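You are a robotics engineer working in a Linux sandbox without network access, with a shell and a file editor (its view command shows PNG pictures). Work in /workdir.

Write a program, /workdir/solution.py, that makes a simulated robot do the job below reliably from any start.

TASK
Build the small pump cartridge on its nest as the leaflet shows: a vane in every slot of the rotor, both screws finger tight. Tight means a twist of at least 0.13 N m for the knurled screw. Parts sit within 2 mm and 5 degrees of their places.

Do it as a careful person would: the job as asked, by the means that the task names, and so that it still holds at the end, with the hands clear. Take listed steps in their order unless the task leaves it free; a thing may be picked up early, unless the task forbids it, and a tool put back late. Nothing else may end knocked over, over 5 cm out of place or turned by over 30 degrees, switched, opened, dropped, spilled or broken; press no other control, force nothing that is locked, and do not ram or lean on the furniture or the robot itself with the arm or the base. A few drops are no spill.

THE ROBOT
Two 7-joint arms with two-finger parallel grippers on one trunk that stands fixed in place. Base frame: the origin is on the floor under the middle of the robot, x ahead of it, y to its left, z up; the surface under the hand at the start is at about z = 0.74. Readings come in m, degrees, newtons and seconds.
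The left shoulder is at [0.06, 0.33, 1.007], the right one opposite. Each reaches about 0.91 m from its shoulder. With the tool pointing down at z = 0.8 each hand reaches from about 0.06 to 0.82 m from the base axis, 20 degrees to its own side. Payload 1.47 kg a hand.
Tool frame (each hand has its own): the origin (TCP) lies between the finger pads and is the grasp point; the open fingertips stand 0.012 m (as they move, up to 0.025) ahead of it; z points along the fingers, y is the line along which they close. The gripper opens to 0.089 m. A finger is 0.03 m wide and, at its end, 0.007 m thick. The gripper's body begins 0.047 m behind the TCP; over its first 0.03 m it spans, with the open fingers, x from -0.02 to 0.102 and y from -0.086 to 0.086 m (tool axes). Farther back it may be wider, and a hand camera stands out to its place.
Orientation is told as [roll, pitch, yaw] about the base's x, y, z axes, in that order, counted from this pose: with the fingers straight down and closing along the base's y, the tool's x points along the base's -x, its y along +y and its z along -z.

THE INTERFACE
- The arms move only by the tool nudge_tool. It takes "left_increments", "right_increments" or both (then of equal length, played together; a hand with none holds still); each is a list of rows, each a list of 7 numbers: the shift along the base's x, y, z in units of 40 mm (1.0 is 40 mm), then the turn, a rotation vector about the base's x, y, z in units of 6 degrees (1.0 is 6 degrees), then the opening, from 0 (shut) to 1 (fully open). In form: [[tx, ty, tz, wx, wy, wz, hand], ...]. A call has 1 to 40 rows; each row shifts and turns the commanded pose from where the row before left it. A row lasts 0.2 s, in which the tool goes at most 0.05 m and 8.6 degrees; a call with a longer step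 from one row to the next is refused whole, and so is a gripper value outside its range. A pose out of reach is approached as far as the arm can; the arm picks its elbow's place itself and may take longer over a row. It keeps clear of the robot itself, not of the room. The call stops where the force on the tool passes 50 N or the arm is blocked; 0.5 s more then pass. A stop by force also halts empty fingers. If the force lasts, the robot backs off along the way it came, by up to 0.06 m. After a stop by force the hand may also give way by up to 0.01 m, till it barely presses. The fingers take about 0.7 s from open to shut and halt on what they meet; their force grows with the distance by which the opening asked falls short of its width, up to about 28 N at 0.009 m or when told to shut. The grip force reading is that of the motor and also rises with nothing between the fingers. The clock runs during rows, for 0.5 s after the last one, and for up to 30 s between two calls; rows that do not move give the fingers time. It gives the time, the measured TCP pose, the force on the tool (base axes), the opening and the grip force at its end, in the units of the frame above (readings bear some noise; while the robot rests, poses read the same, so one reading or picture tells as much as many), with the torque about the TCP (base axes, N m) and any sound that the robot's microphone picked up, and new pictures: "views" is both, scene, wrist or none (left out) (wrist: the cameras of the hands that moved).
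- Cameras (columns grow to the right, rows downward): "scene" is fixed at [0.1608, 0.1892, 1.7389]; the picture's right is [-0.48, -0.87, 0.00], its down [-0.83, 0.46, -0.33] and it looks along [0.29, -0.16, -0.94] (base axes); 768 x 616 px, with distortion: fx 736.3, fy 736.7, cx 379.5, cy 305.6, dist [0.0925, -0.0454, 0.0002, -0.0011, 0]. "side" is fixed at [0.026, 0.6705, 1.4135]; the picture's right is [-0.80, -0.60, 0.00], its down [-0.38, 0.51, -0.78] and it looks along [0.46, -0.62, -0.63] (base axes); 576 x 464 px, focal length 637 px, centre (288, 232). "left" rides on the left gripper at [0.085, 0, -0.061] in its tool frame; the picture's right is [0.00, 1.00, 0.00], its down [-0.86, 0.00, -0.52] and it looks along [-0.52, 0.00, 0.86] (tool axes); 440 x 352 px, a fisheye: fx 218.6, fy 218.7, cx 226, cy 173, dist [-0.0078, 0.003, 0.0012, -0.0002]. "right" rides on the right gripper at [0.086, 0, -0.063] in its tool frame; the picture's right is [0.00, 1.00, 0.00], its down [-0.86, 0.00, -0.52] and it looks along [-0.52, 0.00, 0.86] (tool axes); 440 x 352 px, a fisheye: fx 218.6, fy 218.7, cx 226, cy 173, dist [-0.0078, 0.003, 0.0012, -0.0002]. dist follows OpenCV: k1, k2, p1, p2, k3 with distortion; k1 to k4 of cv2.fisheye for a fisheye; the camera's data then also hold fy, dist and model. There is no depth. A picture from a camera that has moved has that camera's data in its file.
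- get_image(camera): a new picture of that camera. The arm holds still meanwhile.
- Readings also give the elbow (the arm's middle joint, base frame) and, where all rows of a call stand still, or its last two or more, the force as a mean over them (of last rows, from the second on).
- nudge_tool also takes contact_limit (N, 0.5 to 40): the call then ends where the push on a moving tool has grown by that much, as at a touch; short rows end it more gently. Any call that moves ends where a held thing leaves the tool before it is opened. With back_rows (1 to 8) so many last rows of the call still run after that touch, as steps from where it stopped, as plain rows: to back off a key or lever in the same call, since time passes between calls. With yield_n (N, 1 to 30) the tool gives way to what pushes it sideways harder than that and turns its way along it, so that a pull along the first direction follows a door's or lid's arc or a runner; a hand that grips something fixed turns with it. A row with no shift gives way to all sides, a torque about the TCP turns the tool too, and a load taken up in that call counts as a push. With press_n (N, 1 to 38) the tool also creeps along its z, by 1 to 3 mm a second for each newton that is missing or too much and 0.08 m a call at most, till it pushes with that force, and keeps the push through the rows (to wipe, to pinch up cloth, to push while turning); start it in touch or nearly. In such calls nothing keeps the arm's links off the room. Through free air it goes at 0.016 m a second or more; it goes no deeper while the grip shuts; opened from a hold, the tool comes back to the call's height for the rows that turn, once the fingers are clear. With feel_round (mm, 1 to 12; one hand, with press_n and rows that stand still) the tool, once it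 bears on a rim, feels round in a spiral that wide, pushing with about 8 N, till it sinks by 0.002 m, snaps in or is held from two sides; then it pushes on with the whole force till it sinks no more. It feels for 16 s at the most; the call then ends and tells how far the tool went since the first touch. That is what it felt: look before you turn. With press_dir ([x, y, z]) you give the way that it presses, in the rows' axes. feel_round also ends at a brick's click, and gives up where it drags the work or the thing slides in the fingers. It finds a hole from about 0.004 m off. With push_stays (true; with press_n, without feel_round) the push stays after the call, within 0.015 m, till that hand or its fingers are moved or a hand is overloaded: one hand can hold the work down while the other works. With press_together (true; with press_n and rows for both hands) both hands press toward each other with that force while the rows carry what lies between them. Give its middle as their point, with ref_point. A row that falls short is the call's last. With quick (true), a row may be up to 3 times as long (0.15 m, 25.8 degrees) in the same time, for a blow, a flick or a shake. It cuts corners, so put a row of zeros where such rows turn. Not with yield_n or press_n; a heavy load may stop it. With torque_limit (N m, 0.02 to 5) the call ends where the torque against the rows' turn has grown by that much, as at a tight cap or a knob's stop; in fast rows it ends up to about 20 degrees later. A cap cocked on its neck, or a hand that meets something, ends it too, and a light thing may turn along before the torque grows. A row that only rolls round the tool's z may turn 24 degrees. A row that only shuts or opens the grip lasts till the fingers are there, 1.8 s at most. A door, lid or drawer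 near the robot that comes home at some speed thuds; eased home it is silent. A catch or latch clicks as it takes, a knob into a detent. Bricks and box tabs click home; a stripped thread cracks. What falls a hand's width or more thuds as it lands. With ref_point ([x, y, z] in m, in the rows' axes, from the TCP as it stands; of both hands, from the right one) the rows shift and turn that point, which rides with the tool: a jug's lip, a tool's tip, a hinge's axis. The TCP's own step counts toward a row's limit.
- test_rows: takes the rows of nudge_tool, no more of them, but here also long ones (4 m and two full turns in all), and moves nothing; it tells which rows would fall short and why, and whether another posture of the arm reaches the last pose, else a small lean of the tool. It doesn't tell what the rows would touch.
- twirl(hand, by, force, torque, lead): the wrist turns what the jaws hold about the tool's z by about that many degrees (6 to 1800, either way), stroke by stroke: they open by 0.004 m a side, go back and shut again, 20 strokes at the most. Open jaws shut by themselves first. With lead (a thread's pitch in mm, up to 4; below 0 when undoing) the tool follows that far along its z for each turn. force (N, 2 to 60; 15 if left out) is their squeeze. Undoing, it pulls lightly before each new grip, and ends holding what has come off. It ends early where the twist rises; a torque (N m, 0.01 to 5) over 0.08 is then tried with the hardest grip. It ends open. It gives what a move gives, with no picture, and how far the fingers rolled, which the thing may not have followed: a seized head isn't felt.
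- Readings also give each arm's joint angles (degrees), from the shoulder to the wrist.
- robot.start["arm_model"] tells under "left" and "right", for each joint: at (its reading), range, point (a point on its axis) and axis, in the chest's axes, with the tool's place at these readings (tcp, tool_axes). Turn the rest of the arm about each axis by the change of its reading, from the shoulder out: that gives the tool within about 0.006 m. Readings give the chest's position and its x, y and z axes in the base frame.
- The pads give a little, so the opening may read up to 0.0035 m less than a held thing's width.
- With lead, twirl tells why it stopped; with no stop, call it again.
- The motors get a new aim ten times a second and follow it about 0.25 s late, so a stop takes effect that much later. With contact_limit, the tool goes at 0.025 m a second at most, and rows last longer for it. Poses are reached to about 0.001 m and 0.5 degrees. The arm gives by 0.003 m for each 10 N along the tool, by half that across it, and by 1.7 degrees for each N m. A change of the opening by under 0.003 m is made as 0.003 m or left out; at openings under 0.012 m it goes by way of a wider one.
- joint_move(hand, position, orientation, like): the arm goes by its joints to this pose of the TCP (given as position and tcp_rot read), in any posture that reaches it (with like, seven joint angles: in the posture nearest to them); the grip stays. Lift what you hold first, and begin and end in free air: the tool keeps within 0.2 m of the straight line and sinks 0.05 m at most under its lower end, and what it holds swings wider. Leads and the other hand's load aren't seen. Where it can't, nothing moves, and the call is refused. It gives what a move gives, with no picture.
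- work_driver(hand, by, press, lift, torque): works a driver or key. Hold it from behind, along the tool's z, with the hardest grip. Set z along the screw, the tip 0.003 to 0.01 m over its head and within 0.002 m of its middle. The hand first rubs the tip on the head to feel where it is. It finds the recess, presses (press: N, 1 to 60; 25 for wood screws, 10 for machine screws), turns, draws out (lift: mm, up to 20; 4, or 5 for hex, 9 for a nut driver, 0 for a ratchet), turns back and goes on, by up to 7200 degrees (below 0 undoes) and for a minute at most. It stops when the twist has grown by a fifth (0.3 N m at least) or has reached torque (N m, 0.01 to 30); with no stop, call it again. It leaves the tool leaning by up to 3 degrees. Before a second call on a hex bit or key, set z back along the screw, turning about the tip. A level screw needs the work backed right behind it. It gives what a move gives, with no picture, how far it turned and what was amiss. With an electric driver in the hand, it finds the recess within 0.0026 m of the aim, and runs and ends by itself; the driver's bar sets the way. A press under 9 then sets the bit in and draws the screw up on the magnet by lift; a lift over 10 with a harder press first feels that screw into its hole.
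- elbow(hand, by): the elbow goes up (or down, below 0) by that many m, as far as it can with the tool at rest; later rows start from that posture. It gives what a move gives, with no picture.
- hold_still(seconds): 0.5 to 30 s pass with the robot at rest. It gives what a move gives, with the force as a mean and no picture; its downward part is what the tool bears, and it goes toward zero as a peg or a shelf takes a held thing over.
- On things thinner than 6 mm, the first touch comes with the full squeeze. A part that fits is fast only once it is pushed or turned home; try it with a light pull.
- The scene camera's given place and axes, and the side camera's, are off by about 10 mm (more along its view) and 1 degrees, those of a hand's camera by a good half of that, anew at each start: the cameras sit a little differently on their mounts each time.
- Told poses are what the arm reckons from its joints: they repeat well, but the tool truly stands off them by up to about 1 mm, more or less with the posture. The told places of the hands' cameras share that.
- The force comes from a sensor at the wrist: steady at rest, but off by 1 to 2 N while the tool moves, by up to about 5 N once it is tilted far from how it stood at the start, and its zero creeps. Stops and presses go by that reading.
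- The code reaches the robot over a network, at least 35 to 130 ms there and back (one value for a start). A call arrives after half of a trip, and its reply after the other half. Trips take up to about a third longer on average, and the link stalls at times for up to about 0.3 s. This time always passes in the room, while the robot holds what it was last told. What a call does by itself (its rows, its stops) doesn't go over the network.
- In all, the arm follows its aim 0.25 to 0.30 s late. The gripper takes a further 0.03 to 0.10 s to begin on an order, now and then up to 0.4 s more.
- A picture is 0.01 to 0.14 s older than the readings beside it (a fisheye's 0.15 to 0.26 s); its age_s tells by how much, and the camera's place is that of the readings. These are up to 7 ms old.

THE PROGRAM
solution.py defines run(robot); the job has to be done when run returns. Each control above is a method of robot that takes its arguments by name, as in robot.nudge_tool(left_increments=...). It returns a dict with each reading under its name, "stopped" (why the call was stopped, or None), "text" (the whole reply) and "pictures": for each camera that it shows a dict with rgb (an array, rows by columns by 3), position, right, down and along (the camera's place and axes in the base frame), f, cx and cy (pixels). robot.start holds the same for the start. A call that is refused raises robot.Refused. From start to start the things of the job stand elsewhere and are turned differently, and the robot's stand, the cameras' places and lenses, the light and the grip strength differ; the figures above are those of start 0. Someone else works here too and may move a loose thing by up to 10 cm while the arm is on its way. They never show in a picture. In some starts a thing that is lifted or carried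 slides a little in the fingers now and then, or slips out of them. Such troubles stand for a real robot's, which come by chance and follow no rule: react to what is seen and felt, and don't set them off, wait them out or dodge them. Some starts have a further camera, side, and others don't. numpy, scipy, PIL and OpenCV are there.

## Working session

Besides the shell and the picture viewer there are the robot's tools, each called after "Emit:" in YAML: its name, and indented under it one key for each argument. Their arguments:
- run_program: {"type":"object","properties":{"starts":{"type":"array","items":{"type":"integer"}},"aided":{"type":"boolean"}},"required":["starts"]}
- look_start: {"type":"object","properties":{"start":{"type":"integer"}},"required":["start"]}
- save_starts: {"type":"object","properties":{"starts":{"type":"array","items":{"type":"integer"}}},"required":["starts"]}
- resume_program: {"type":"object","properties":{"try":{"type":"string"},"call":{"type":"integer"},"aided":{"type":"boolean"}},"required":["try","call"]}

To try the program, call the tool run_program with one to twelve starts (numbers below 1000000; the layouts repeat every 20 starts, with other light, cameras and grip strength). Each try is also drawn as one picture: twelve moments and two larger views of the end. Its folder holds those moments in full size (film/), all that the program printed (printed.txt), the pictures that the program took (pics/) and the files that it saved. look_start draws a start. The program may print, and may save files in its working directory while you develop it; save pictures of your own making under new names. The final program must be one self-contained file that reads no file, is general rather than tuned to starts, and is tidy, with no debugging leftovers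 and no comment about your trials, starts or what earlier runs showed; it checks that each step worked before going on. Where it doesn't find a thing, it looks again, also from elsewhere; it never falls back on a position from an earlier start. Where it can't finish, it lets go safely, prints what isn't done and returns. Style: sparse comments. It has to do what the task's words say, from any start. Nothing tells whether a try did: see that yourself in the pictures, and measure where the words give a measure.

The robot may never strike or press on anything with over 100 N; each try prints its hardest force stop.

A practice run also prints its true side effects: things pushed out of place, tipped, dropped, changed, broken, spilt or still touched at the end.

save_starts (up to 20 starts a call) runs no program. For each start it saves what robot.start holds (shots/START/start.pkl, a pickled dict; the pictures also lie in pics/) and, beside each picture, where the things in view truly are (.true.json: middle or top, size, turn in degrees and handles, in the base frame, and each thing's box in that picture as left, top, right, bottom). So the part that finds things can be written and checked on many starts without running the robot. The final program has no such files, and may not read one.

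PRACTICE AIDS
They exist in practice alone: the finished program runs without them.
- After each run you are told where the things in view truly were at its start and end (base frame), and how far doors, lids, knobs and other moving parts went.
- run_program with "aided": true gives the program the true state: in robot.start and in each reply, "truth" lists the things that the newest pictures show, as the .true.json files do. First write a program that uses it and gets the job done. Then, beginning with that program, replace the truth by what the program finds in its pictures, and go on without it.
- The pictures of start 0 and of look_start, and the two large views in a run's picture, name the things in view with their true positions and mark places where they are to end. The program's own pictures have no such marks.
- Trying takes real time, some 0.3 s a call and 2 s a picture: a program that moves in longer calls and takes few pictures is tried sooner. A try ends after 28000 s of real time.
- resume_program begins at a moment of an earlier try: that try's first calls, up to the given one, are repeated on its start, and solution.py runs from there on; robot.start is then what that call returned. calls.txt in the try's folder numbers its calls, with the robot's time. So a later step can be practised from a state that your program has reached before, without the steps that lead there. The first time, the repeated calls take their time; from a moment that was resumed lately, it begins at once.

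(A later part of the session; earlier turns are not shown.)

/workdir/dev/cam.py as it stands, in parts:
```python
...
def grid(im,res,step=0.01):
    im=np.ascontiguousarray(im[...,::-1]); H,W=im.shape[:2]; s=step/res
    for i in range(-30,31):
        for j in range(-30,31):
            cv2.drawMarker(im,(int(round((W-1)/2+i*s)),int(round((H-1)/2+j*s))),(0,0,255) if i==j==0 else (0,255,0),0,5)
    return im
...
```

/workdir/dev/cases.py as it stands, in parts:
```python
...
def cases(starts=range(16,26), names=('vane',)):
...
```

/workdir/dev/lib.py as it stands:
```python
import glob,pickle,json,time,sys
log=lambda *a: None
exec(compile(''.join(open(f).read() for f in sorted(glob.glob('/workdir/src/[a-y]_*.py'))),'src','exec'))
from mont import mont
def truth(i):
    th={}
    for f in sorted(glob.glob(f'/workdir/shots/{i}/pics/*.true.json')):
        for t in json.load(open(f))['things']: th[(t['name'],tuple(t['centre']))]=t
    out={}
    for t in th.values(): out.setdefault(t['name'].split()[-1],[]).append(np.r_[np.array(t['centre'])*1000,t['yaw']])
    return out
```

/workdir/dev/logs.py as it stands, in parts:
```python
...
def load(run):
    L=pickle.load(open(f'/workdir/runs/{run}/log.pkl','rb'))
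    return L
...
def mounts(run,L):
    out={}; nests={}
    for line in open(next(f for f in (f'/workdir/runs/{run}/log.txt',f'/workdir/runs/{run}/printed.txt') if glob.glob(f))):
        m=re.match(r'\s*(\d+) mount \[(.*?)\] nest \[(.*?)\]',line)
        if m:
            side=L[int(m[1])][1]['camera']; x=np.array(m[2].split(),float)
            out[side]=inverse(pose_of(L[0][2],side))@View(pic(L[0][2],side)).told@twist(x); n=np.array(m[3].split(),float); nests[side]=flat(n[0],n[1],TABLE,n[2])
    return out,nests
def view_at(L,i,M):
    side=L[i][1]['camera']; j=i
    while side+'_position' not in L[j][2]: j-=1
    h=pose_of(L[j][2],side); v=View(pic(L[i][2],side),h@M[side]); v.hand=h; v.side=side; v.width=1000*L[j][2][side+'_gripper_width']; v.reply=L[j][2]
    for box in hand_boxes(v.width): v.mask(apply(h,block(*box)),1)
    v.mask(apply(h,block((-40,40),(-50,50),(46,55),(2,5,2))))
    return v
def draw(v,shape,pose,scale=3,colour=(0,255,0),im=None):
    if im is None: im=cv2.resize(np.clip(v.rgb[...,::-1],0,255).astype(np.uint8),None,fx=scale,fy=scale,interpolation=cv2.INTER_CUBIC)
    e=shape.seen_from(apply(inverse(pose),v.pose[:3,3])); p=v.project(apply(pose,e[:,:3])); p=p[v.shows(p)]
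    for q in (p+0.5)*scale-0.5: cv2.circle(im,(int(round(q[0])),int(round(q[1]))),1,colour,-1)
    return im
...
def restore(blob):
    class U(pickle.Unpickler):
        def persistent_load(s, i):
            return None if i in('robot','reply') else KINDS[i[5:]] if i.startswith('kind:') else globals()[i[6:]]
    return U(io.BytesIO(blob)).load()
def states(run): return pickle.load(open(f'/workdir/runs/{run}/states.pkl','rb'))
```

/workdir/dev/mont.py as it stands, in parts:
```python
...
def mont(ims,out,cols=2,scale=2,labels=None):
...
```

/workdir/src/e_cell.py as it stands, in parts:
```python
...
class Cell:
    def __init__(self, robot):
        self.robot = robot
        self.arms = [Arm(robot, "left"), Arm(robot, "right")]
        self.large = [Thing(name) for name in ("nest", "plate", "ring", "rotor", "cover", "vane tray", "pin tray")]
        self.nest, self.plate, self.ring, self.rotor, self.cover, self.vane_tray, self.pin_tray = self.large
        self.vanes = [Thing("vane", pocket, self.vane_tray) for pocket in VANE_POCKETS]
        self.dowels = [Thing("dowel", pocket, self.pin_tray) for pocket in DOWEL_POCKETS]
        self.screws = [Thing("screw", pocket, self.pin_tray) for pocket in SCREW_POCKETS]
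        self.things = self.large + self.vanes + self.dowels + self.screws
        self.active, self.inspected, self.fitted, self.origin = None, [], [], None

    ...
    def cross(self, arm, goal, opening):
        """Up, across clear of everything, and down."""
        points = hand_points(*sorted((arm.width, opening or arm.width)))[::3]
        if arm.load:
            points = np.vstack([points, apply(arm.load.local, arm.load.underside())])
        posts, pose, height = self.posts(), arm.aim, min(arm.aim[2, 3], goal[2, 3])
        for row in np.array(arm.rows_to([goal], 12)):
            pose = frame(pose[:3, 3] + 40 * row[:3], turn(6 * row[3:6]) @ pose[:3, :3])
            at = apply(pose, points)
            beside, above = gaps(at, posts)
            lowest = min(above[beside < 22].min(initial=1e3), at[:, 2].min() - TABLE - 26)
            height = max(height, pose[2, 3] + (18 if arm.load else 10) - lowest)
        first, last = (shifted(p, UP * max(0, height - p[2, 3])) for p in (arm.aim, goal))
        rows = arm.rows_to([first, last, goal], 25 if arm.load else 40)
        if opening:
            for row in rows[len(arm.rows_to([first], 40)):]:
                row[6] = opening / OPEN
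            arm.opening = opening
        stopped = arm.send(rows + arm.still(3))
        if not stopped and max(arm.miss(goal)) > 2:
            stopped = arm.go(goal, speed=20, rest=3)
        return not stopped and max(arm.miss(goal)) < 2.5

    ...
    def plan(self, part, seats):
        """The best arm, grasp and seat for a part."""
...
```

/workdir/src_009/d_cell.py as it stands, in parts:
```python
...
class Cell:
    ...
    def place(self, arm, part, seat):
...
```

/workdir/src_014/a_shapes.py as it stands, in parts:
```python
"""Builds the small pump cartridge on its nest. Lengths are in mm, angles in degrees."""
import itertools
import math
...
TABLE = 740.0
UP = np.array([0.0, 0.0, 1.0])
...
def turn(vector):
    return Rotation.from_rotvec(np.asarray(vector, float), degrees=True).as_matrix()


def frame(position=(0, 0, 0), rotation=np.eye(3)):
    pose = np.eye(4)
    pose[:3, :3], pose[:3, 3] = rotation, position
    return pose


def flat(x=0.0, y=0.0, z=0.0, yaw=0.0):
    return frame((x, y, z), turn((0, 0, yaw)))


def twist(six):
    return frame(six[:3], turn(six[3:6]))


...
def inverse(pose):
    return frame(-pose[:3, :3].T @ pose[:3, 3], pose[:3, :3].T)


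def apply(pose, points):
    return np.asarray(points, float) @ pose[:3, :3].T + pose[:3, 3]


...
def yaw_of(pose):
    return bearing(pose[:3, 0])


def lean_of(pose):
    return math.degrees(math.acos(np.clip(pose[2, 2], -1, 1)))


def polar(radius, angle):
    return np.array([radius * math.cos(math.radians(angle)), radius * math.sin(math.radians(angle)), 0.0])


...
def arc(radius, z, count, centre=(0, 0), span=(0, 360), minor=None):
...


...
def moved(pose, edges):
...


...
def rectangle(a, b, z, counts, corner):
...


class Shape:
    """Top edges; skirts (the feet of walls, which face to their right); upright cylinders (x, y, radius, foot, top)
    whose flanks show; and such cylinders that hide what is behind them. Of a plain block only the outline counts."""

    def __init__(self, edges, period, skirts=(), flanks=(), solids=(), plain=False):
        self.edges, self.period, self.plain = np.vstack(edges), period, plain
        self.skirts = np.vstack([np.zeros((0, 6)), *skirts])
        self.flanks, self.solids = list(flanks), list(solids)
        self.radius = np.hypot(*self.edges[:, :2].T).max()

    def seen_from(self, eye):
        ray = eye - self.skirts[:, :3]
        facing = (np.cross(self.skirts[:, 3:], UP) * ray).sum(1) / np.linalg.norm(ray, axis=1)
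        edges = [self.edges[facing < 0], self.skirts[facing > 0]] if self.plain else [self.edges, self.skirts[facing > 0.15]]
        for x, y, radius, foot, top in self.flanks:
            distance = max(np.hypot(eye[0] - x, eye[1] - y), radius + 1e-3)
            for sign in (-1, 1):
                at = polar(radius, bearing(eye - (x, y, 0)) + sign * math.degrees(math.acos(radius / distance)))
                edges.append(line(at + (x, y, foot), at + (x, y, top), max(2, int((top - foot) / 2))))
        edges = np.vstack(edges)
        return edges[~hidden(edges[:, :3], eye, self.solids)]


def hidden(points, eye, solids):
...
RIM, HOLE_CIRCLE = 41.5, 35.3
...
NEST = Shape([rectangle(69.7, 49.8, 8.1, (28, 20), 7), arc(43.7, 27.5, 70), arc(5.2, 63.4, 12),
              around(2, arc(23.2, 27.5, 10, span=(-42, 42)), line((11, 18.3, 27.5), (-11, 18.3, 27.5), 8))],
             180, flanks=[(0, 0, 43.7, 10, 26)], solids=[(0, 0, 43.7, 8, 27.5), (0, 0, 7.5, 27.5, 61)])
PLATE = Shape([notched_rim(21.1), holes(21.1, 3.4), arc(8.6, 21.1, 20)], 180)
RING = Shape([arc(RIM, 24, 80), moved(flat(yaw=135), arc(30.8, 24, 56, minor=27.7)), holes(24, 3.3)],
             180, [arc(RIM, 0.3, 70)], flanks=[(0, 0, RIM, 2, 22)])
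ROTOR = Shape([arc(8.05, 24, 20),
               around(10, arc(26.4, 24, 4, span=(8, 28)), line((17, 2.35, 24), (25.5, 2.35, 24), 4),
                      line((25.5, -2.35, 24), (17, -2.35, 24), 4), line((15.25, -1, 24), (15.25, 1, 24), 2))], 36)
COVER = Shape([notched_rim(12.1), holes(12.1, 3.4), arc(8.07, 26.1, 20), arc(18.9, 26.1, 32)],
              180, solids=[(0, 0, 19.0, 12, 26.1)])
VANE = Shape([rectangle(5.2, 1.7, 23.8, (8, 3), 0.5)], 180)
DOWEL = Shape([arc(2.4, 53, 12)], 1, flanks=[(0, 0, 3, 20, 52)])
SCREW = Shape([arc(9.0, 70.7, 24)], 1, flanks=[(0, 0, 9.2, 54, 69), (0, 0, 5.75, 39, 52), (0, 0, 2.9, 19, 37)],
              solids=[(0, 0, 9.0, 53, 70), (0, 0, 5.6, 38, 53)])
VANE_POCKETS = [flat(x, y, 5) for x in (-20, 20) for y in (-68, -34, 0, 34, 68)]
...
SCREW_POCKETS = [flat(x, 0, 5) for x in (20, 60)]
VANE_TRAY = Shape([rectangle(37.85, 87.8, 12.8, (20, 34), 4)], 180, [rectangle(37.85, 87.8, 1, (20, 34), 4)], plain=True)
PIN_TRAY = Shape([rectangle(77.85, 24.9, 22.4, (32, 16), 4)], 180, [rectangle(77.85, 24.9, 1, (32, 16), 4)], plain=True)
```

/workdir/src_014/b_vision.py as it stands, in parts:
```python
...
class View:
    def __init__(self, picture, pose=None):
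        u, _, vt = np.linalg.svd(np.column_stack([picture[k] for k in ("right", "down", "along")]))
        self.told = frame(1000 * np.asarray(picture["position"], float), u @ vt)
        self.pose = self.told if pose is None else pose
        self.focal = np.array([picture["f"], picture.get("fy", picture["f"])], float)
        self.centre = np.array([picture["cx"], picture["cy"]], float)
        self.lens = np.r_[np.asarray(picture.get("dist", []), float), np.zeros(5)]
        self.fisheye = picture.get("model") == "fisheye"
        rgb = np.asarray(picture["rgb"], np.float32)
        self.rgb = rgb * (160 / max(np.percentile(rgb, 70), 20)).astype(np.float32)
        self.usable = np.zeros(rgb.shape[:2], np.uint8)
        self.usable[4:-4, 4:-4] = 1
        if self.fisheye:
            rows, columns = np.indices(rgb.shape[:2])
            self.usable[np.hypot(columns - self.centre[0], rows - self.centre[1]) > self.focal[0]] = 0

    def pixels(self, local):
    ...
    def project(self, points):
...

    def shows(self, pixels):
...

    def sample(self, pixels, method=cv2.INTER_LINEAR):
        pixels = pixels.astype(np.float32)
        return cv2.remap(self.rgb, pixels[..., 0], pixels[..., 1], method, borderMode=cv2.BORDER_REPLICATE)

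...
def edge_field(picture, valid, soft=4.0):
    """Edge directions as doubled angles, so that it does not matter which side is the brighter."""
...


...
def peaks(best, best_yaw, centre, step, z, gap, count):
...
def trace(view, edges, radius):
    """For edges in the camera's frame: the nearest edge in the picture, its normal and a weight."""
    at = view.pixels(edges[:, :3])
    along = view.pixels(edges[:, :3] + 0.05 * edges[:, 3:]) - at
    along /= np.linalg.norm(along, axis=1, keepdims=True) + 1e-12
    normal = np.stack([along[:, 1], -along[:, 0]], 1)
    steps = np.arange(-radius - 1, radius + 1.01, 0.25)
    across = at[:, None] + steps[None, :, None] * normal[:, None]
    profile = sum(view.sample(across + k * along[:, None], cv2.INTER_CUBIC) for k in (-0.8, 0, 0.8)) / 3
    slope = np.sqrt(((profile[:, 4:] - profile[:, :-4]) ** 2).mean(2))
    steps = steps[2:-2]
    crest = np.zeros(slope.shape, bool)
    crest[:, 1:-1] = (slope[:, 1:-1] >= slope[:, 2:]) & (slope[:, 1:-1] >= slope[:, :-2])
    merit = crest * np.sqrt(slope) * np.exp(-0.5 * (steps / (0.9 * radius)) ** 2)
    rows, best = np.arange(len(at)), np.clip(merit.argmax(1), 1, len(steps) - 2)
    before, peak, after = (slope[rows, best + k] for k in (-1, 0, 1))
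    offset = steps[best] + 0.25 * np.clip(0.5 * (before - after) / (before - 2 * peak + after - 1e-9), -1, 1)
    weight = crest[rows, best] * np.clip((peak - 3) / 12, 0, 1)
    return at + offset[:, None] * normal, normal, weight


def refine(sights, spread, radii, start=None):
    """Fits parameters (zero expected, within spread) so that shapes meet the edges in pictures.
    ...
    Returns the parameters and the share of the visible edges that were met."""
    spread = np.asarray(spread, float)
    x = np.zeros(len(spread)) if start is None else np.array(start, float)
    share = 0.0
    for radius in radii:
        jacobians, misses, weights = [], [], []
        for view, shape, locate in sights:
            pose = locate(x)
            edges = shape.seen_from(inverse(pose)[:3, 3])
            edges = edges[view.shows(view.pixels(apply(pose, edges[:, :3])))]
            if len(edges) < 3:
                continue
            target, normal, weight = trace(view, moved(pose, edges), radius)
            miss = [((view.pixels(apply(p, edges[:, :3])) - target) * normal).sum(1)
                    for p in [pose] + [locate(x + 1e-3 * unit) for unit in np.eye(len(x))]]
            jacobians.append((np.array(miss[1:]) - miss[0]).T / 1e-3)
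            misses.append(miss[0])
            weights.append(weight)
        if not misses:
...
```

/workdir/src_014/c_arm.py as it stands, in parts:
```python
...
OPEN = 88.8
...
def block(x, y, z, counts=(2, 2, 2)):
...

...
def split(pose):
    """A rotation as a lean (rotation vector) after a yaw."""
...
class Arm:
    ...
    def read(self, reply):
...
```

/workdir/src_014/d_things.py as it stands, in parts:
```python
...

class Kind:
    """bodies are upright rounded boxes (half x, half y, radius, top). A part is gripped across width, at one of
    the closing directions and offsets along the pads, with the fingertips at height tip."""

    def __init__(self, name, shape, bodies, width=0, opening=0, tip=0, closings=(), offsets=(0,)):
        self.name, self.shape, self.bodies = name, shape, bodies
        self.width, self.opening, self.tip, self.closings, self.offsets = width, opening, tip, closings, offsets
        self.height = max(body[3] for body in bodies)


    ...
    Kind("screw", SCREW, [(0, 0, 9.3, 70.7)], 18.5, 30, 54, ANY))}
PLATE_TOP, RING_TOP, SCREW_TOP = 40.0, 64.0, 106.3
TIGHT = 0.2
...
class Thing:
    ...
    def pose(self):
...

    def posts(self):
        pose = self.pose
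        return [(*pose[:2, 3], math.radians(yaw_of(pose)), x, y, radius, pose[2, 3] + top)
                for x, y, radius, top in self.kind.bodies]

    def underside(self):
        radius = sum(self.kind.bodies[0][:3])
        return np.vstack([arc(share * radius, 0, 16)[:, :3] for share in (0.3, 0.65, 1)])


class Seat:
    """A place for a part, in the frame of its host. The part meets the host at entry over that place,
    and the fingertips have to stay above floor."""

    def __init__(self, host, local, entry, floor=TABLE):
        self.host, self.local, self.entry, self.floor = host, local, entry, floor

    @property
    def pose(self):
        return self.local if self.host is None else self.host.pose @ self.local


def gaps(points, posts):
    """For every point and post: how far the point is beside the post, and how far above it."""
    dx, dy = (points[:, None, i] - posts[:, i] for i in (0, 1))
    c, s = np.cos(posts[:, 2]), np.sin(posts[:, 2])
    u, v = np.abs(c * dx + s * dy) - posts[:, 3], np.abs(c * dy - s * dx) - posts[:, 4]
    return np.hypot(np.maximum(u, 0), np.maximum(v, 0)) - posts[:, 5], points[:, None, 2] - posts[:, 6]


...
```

View /workdir/v/slots.png

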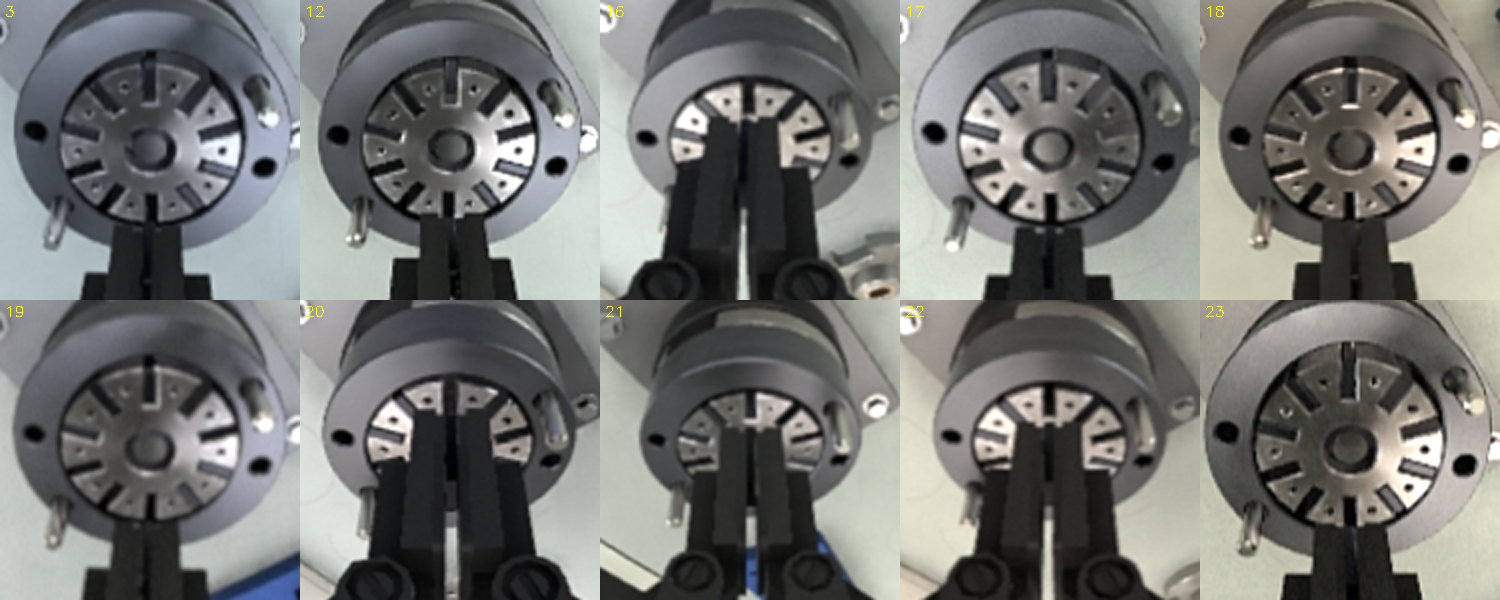

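```bash
cd /workdir/dev; cat > slots.py <<'E'
from logs import *
R=[]
for run in [f'015_start{s}' for s in (3,12,16,17,18,19,20,21,22,23,24)]:
    L=load(run); M,N=mounts(run,L); S=states(run); ks=sorted(S)
    for line in open(f'../runs/{run}/log.txt'):
        m=re.match(r'\s*(\d+) measure rotor \S+ \[.*?\] \[(.*?)\]',line)
        if not m: continue
        i=int(m[1]); c=restore(S[max(k for k in ks if k<i)])
        if c.rotor not in c.fitted: continue
        v=view_at(L,i,M); x=np.array(m[2].split(),float); rot=N[v.side]@flat(x[0],x[1],40,x[2])
        T=[1000*np.array(t['centre']) for t in v.reply.get('truth',[]) if 'vane' in t['name']]+[p.pose[:3,3]+UP*12 for p in c.fitted if p.name=='vane']
        ringp=apply(rot,arc(37,24,40)[:,:3]); px=v.project(ringp); ref=np.median(v.sample(px[None])[0].mean(1)[v.shows(px)])
        for a in range(0,360,36):
            P=rot@flat(yaw=a); p=apply(P,block((18.5,24.5),(-.4,.4),(24,24),(7,2,1))); px=v.project(p)
            if v.shows(px).mean()<1: continue
            eye=apply(inverse(P),v.pose[:3,3])-(21,0,24)
            if abs(eye[1]/eye[2])>0.1: continue
            full=any(np.linalg.norm(t-p.mean(0)+UP*12)<4 for t in T)
            b=v.sample(px[None])[0].mean(1)
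            R.append((full,eye[0]/eye[2],np.median(b)/ref,b.min()/ref,np.median(b),ref))
R=np.array(R)
for full in (0,1):
  for lo,hi in ((-2,-.6),(-.6,-.2),(-.2,.2),(.2,.6),(.6,2)):
    r=R[(R[:,0]==full)&(R[:,1]>lo)&(R[:,1]<=hi)]
    if len(r): print(full,lo,hi,len(r),'med',np.percentile(r[:,2],[0,10,50,90,100]),'min',np.percentile(r[:,3],[0,10,50,90,100]),'abs',np.percentile(r[:,4],[0,50,100]))
E
python3 slots.py
```

```text
0 -2 -0.6 27 med [0.01 0.02 0.04 0.1  0.13] min [0.   0.   0.02 0.06 0.11] abs [ 0.38  3.23 12.73]
0 0.2 0.6 25 med [0.31 0.39 0.54 0.73 0.76] min [0.19 0.25 0.36 0.52 0.63] abs [25.4  45.77 78.4 ]
0 0.6 2 43 med [0.03 0.12 0.27 0.34 0.53] min [0.   0.05 0.17 0.27 0.39] abs [ 2.48 16.64 31.3 ]
1 -2 -0.6 2 med [0.09 0.12 0.23 0.33 0.36] min [0.07 0.1  0.21 0.32 0.34] abs [ 4.7  17.84 30.97]
1 0.2 0.6 25 med [0.25 0.29 0.42 0.55 0.57] min [0.19 0.25 0.38 0.51 0.53] abs [20.02 29.8  49.26]
```

```bash
cd /workdir/dev; cat > n1.py <<'E'
from logs import *
run='015_start17'; L=load(run); M,N=mounts(run,L); ims=[]
idx=[i for i in range(34) if L[i][0]=='get_image' and L[i][1]['camera']!='scene']
for z in (8.1,10,13):
  acc=0;w=0
  for i in idx:
    v=view_at(L,i,M); n=N[v.side]
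    x,y=np.meshgrid(np.arange(35,75,.1),np.arange(15,55,.1)); p=apply(n,np.stack([x,y,z+0*x],-1)); px=v.project(p)
    ok=v.shows(px)&~hidden(apply(inverse(n),p).reshape(-1,3),apply(inverse(n),v.pose[:3,3]),NEST.solids).reshape(x.shape)
    acc=acc+v.sample(px)*ok[...,None]; w=w+ok[...,None]
  im=np.clip(acc/np.maximum(w,1),0,255).astype(np.uint8)[...,::-1].copy()
  for k in range(50,400,50): im[k,::4]=(0,255,0); im[::4,k]=(0,255,0)
  ims.append(im)
mont(ims,'../v/n1.png',3,1,['8.1','10','13'])
E
python3 n1.py
```

```text
(no output)
```

View /workdir/v/n1.png

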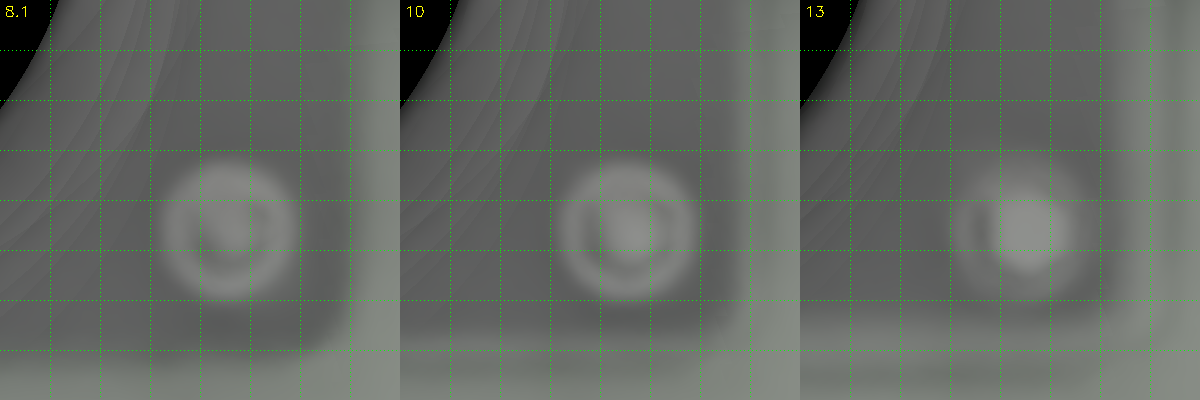

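```bash
cd /workdir; python3 - <<'E'
s=open('src/a_shapes.py').read()
a=s.index("class Shape:"); b=s.index("        for x, y, radius, foot, top in self.flanks:")
s=s[:a]+'''def brim(edges, cap):
    """Edges between a wall, which faces to their right, and a top (cap 1) or a bottom (cap -1)."""
    return np.hstack([edges, np.cross(edges[:, 3:], UP), np.tile(cap * UP, (len(edges), 1))])


def brims(edges, foot, top):
    return [brim(moved(flat(z=z), edges), cap) for z, cap in ((foot, -1), (top, 1))]


def corner_post(x, y, foot, top, count):
    return np.hstack([line((x, y, foot), (x, y, top), count), np.tile([np.sign(x), 0, 0, 0, np.sign(y), 0], (count, 1))])


class Shape:
    """Edges on top; creases (edges with the normals of both faces), which count where they are outline; upright
    cylinders (x, y, radius, foot, top) whose flanks show; and such cylinders that hide what is behind them."""

    def __init__(self, edges, period, creases=(), flanks=(), solids=()):
        self.edges, self.creases = np.vstack([np.zeros((0, 6)), *edges]), np.vstack([np.zeros((0, 12)), *creases])
        self.period, self.flanks, self.solids = period, list(flanks), list(solids)
        self.points = np.vstack([self.edges[:, :3], self.creases[:, :3]])
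        self.radius = np.hypot(*self.points[:, :2].T).max()

    def seen_from(self, eye):
        facing = np.einsum("nij,nj->ni", self.creases[:, 6:].reshape(-1, 2, 3), eye - self.creases[:, :3]) > 0
        edges = [self.edges[self.edges[:, 2] < eye[2]], self.creases[facing[:, 0] != facing[:, 1], :6]]
'''+s[b:]
s=s.replace("180, [arc(RIM, 0.3, 70)], flanks","180, [brim(arc(RIM, 0.3, 70), -1)], flanks")
a=s.index("VANE_TRAY = ")
s=s[:a]+'''VANE_TRAY = Shape([], 180, brims(rectangle(37.85, 87.8, 0, (20, 34), 4), 1, 12.8))
PIN_TRAY = Shape([], 180, brims(rectangle(77.85, 24.9, 0, (32, 16), 4), 1, 22.4))
'''
s=s.replace('''
VANE_POCKETS''','''LOOSE_VANE = Shape([], 180, brims(rectangle(5.35, 1.85, 0, (6, 2), 0.5), 0.15, 23.85)
                   + [corner_post(x, y, 1, 23, 11) for x in (-5.35, 5.35) for y in (-1.85, 1.85)])
LOOSE_DOWEL = Shape([], 1, brims(arc(2.7, 0, 10), 0.2, 52.8), [(0, 0, 3, 1, 52)])
LOOSE_SCREW = Shape([], 1, brims(arc(9.1, 0, 24), 52.9, 70.5) + [brim(arc(2.7, 0, 10), -1), brim(arc(5.7, 38, 16), -1)],
                    SCREW.flanks[:2] + [(0, 0, 2.9, 1, 37)], SCREW.solids + [(0, 0, 2.9, 0, 38)])

VANE_POCKETS''')
open('src/a_shapes.py','w').write(s)

s=open('src/b_vision.py').read()
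s=s.replace('''        if self.fisheye:
            rows, columns''','''        self.posts = None
        if self.fisheye:
            rows, columns''')
s=s.replace('''    def sample(self, pixels, method=cv2.INTER_LINEAR):''','''    def edges(self, shape, pose):
        """The edges of a shape that show, for its pose in the camera's frame; posts hide what is behind them."""
        edges = shape.seen_from(inverse(pose)[:3, 3])
        edges = edges[self.shows(self.pixels(apply(pose, edges[:, :3])))]
        if self.posts is None or not len(edges):
            return edges
        points = apply(self.pose @ pose, edges[:, :3])
        ray = (self.pose[:3, 3] - points) / (self.pose[2, 3] - points[:, 2:])
        beside, above = gaps((points + np.arange(2.5, 90, 4)[:, None, None] * ray).reshape(-1, 3), self.posts)
        return edges[~((beside < 0) & (above < 0)).any(1).reshape(-1, len(edges)).any(0)]

    def strokes(self, edges):
        """For edges in the camera's frame: their pixels and directions."""
        at = self.pixels(edges[:, :3])
        along = self.pixels(edges[:, :3] + 0.05 * edges[:, 3:]) - at
        return at, along / (np.linalg.norm(along, axis=1, keepdims=True) + 1e-12)

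    @functools.cached_property
    def field(self):
        return edge_field(self.rgb, self.usable)

    def sample(self, pixels, method=cv2.INTER_LINEAR):''')
s=s.replace('''    at = view.pixels(edges[:, :3])
    along = view.pixels(edges[:, :3] + 0.05 * edges[:, 3:]) - at
    along /= np.linalg.norm(along, axis=1, keepdims=True) + 1e-12
    normal''','''    at, along = view.strokes(edges)
    normal''')
s=s.replace('''            edges = shape.seen_from(inverse(pose)[:3, 3])
            edges = edges[view.shows(view.pixels(apply(pose, edges[:, :3])))]
            if len''','''            edges = view.edges(shape, pose)
            if len''')
s+='''

def fit_loose(views, shape, guess, spread=(4, 4, 4, 12, 12, 12), radii=(3, 2, 1.5, 1.5)):
    """The pose of a shape that may lie anyhow, from several views, and how well it is borne out."""
    middle = frame((shape.points.min(0) + shape.points.max(0)) / 2)

    def pose(x):
        return guess @ middle @ twist(x) @ inverse(middle)

    x, share = refine([(view, shape, lambda x, eye=inverse(view.pose): eye @ pose(x)) for view in views], spread, radii)
    log_note = fit_loose.note = share
    return pose(x), math.sqrt(share * max(evidence(views, shape, pose(x)), 0))


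def evidence(views, shape, pose):
    """How well the pictures' edges run along those of a shape: 1 at best, about 0 by chance."""
    total, count = 0.0, 0.5 * len(shape.points)
    for view in views:
        local = inverse(view.pose) @ pose
        at, along = view.strokes(moved(local, view.edges(shape, local)))
        field = view.field[tuple(np.round(at).astype(int).T[::-1])]
        total -= (field[:, 0] * (along[:, 0] ** 2 - along[:, 1] ** 2) + field[:, 1] * 2 * along.prod(1)).sum()
        count += len(at)
    return total / count


class Stack:
    """The edges that several views show on level planes round a place. Only true edges coincide."""

    def __init__(self, views, centre, reach, step):
        self.views, self.centre, self.step = views, np.asarray(centre[:2], float), step
        self.window, self.margin, self.layers = int(reach / step), int(48 / step), {}
        rows, columns = np.indices((2 * self.window + 1,) * 2) - self.window
        self.grid = np.stack([centre[0] + step * columns, centre[1] + step * rows, 0.0 * rows], -1)

    def layer(self, z):
        if z not in self.layers:
            plans = [view.plan(self.centre, z, [self.window + self.margin] * 2, self.step) for view in self.views]
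            seen = np.maximum(sum(valid.astype(np.float32) for _, valid in plans), len(plans) / 2)
            self.layers[z] = cv2.split(sum(edge_field(*plan) for plan in plans) / seen[..., None])
        return self.layers[z]

    def search(self, shape, rest, period, allowed, count):
        """The best poses that differ from one pose by a shift along the bench and a turn about the vertical."""
        edges = np.vstack([shape.seen_from(apply(inverse(rest), polar(300, a) + UP * (TABLE + 700))) for a in (45, 225)])
        edges = moved(rest, np.unique(edges, axis=0))
        edges = edges[np.abs(edges[:, 5]) < 0.75]
        edges = edges[::len(edges) // 60 + 1]
        rows, columns = (np.flatnonzero(allowed.any(axis)) for axis in (1, 0))
        box = np.s_[rows[0]:rows[-1] + 1, columns[0]:columns[-1] + 1]
        radius = np.hypot(*edges[:, :2].T).max()
        yaws = np.linspace(0, period, int(math.radians(period) * radius / self.step / 2.2) + 1, False)
        scores = np.zeros((len(yaws), *allowed[box].shape), np.float32)
        for score, yaw in zip(scores, yaws):
            for x, y, z, u, v, _ in moved(flat(yaw=yaw), edges):
                row, column = (self.margin + round(value / self.step) for value in (y, x))
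                for field, factor in zip(self.layer(2 * round(z / 2)), (v * v - u * u, -2 * u * v)):
                    cv2.scaleAdd(field[row:, column:][box], factor, score, score)
        best, best_yaw = np.full(allowed.shape, -1e3, np.float32), np.zeros(allowed.shape)
        best[box], best_yaw[box] = np.where(allowed[box], scores.max(0), -1e3), yaws[scores.argmax(0)]
        return [pose @ rest for score, pose in peaks(best, best_yaw, self.centre, self.step, 0, 8, count) if score > 0]
'''
open('src/b_vision.py','w').write(s)
s=open('src/a_shapes.py').read().replace("import itertools","import functools\nimport itertools"); open('src/a_shapes.py','w').write(s)

s=open('src/d_things.py').read()
a=s.index("class Kind:"); b=s.index("PLATE_TOP, RING_TOP")
s=s[:a]+'''def disc(radius, top, x=0, y=0):
    return x, y, 0, 0, radius, top


def slab(half_x, half_y, top, radius=0):
    return 0, 0, half_x - radius, half_y - radius, radius, top


class Kind:
    """bodies are upright rounded boxes. A part is gripped across width, at one of the closing directions and
    offsets along the pads, with the fingertips at height tip. When it has fallen, it is known by its outline."""

    def __init__(self, name, shape, bodies, width=0, opening=0, tip=0, closings=(), offsets=(0,), outline=None):
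        self.name, self.shape, self.bodies, self.outline = name, shape, bodies, outline or shape
        self.width, self.opening, self.tip, self.closings, self.offsets = width, opening, tip, closings, offsets
        self.height = max(body[5] for body in bodies)
        self.hull = outline.points if outline else np.vstack([shape.points, shape.points * (1, 1, 0)])


ANY = range(0, 180, 10)
BOLTS = [disc(6, 13, x, y) for x in (-58, 58) for y in (-38, 38)]
KINDS = {kind.name: kind for kind in (
    Kind("nest", NEST, [slab(70, 50, 8, 7), disc(43.7, 27.5), disc(7.5, 63.4), *BOLTS]),
    Kind("vane tray", VANE_TRAY, [slab(38, 88, 12.8)]),
    Kind("pin tray", PIN_TRAY, [slab(78, 25, 22.6)]),
    Kind("plate", PLATE, [disc(RIM, 21.1)], 83, OPEN, 11.5, range(30, 151, 10)),
    Kind("dowel", DOWEL, [disc(3, 53)], 6, 18, 26, ANY, outline=LOOSE_DOWEL),
    Kind("ring", RING, [disc(RIM, 24)], 83, OPEN, 3, ANY),
    Kind("rotor", ROTOR, [disc(26.5, 24)], 53, 65, 11, range(0, 180, 36)),
    Kind("vane", VANE, [slab(5.5, 2, 24)], 4, 14, 10.5, (90,), (-9.5, 0, 9.5), LOOSE_VANE),
    Kind("cover", COVER, [disc(RIM, 12.1), disc(18.9, 26.1)], 37.8, 50, 14.1, ANY),
    Kind("screw", SCREW, [disc(9.3, 70.7)], 18.5, 30, 54, ANY, outline=LOOSE_SCREW))}
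'''+s[b:]
a=s.index("    def posts(self):"); b=s.index("class Seat:")
s=s[:a]+'''    def posts(self):
        pose = self.pose
        if lean_of(pose) > 8:
            hull = apply(pose, self.kind.hull)
            centre, sides, yaw = cv2.minAreaRect(hull[:, :2].astype(np.float32))
            return [(*centre, math.radians(yaw), sides[0] / 2, sides[1] / 2, 0, hull[:, 2].max())]
        return [(*apply(pose, (x, y, 0))[:2], math.radians(yaw_of(pose)), *sizes, pose[2, 3] + top)
                for x, y, *sizes, top in self.kind.bodies]


'''+s[b:]
s=s.replace('''    return np.hypot(np.maximum(u, 0), np.maximum(v, 0)) - posts[:, 5], points[:, None, 2] - posts[:, 6]
''','''    inside = np.minimum(np.maximum(u, v), 0)
    return np.hypot(np.maximum(u, 0), np.maximum(v, 0)) + inside - posts[:, 5], points[:, None, 2] - posts[:, 6]


def ground(points, posts, margin=0.0):
    """The height of what is under points."""
    return np.where(gaps(points, posts)[0] < margin, posts[:, 6], TABLE).max(1)
''')
open('src/d_things.py','w').write(s)
s=open('src/e_cell.py').read()
s=s.replace("apply(arm.load.local, arm.load.underside())","apply(arm.load.local, arm.load.kind.hull[::3])")
open('src/e_cell.py','w').write(s)
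E
cat > dev/det.py <<'E'
from cases import *
RESTS={'vane':[[((0,0,0),180),((90,0,0),180),((0,90,0),180)],[((70,0,0),360),((45,0,0),360),((20,0,0),360)]],
 'dowel':[[((90,0,0),180)],[((75,0,0),360),((55,0,0),360)]],'screw':[[((83,0,0),360)],[((100,0,0),360),((65,0,0),360)]]}
def recognise(views,kind,posts,centre,reach,rests):
    posts=posts[np.hypot(*(posts[:,:2]-centre[:2]).T)<reach+140]
    for v in views: v.posts=posts
    st=Stack(views,centre,reach,1.0); guesses=[]
    H=ground(st.grid.reshape(-1,3),posts).reshape(st.grid.shape[:2]).round()
    for level in np.unique(H):
        allowed=H==level
        if allowed.sum()<400: continue
        allowed=cv2.dilate(allowed.astype(np.uint8),np.ones((7,7)))>0
        for r,period in rests:
            hull=kind.hull@turn(r).T; mid=(hull.min(0)+hull.max(0))/2
            rest=frame((-mid[0],-mid[1],level-hull[:,2].min()),turn(r))
            guesses+=st.search(kind.outline,rest,period,allowed,6)
    ranked=sorted(guesses,key=lambda g:-evidence(views,kind.outline,g))
    return ranked,posts
if __name__=='__main__':
  out=[]
  for e in cases(list(map(int,sys.argv[2:])),(sys.argv[1],)):
    t0=time.time(); c=restore(states(e['run'])[e['call']]); part=c.things[e['index']]; kind=part.kind
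    views=[view_at(e['L'],j,e['M']) for j in e['views']]
    others=[1000*np.array(t['centre']) for t in e['loose']]; new=[1000*np.array(t['centre']) for t in e['new']]
    ranked,posts=recognise(views,kind,c.posts(part),e['at'],130,RESTS[kind.name][0]); t1=time.time()
    res=[]
    for k,g in enumerate(ranked[:25]):
        p,s=fit_loose(views,kind.outline,g); m=apply(p,(0,0,kind.height/2))
        d=min([np.linalg.norm(m-o) for o in others],default=99); dn=min([np.linalg.norm(m-o) for o in new],default=99)
        res.append((s,fit_loose.note,d,dn,k,lean_of(p),m))
    res.sort(key=lambda r:-r[0])
    hit=next((r for r in res if r[3]<3),None); fp=next((r for r in res if r[2]>7),None)
    f=lambda r: None if r is None else f'{r[0]:.2f} sh {r[1]:.2f} d {r[2]:.1f} k {r[4]} lean {r[5]:.0f} z {r[6][2]-740:.1f}'
    print(e['start'],e['call'],[(round(1000*t['centre'][2]-740),t['tilt']) for t in e['new']],'|',f(hit),'| FP',f(fp),f'| {t1-t0:.1f} {time.time()-t1:.1f}',flush=True)
E
cd dev; python3 det.py vane 17 21
```

```text
17 162 [(2, 90)] | 0.83 sh 0.95 d 0.8 k 0 lean 89 z 2.5 | FP 0.61 sh 0.91 d 86.2 k 23 lean 89 z 4.1 | 1.7 0.5
17 178 [(4, 87)] | 0.64 sh 0.84 d 0.9 k 1 lean 87 z 3.6 | FP 0.64 sh 0.84 d 84.0 k 2 lean 93 z 6.8 | 1.6 0.4
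17 194 [(69, 94)] | None | FP 0.62 sh 0.78 d 84.0 k 2 lean 91 z 7.3 | 1.6 0.4
17 210 [(66, 90)] | None | FP 0.64 sh 0.89 d 54.6 k 21 lean 7 z 18.7 | 1.7 0.4
17 226 [(15, 90)] | 0.69 sh 0.91 d 1.0 k 0 lean 88 z 14.0 | FP 0.59 sh 0.80 d 85.9 k 22 lean 91 z 3.7 | 1.7 0.4
17 242 [(2, 90)] | 0.79 sh 0.98 d 0.4 k 0 lean 87 z 2.1 | FP 0.62 sh 0.83 d 85.3 k 17 lean 92 z 4.1 | 1.9 0.4
17 258 [(12, 0)] | 0.71 sh 0.78 d 0.8 k 0 lean 1 z 12.8 | FP 0.61 sh 0.71 d 44.8 k 5 lean 93 z 5.3 | 1.6 0.4
17 274 [(15, 90)] | 0.74 sh 0.91 d 0.9 k 3 lean 89 z 14.1 | FP 0.59 sh 0.79 d 85.5 k 8 lean 90 z 4.0 | 1.6 0.4
17 290 [(12, 0)] | 0.62 sh 0.72 d 1.5 k 1 lean 2 z 13.3 | FP 0.57 sh 0.72 d 20.9 k 7 lean 88 z 7.4 | 1.6 0.4
21 177 [(66, 90)] | 0.53 sh 0.72 d 0.4 k 0 lean 87 z 65.9 | FP 0.64 sh 0.88 d 143.8 k 19 lean 93 z 3.5 | 1.9 0.4
21 195 [(13, 109)] | None | FP 0.63 sh 0.90 d 121.9 k 22 lean 94 z 2.9 | 1.9 0.4
21 212 [(2, 90)] | 0.77 sh 0.93 d 0.8 k 0 lean 94 z 2.2 | FP 0.65 sh 0.93 d 170.1 k 7 lean 90 z 3.5 | 2.0 0.4
21 228 [(12, 0)] | 0.69 sh 0.77 d 0.8 k 1 lean 0 z 12.2 | FP 0.61 sh 0.87 d 94.6 k 19 lean 88 z 3.8 | 2.0 0.4
21 245 [(13, 108), (7, 67), (6, 112)] | 0.67 sh 0.80 d 1.6 k 2 lean 68 z 5.8 | FP 0.53 sh 0.66 d 88.9 k 3 lean 84 z 6.5 | 1.9 0.5
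21 263 [(5, 90)] | 0.77 sh 0.83 d 1.5 k 0 lean 87 z 6.3 | FP 0.63 sh 0.87 d 86.3 k 1 lean 88 z 3.5 | 1.1 0.4
21 279 [(12, 0)] | 0.74 sh 0.81 d 1.5 k 0 lean 1 z 12.6 | FP 0.53 sh 0.66 d 55.0 k 24 lean 93 z 7.4 | 1.9 0.4
21 295 [(76, 0)] | None | FP 0.63 sh 0.87 d 120.6 k 5 lean 92 z 3.4 | 1.9 0.4
21 312 [(15, 90)] | 0.68 sh 0.92 d 0.5 k 2 lean 92 z 15.1 | FP 0.54 sh 0.89 d 36.8 k 5 lean 90 z 8.5 | 2.1 0.4
```

```bash
cd /workdir/dev; cat >> det.py <<'E'
    if 'SHOW' in os.environ:
        for r in [fp][:1]:
          if r:
            for v in views:
                im=draw(v,kind.outline,r[7],3); q=(v.project(r[6])+.5)*3
                IMS.append(cv2.getRectSubPix(im,(190,190),tuple(map(float,q)))); LAB.append(f"{e['start']}:{e['call']} {r[0]:.2f}")
  if IMS: mont(IMS[:48],'../v/fp.png',8,1,LAB)
E
sed -i 's/^from cases import \*/from cases import *\nimport os\nIMS=[];LAB=[]/; s/lean_of(p),m))/lean_of(p),m,p))/' det.py; SHOW=1 python3 det.py vane 17 22 >/dev/null
```

```text
(no output)
```

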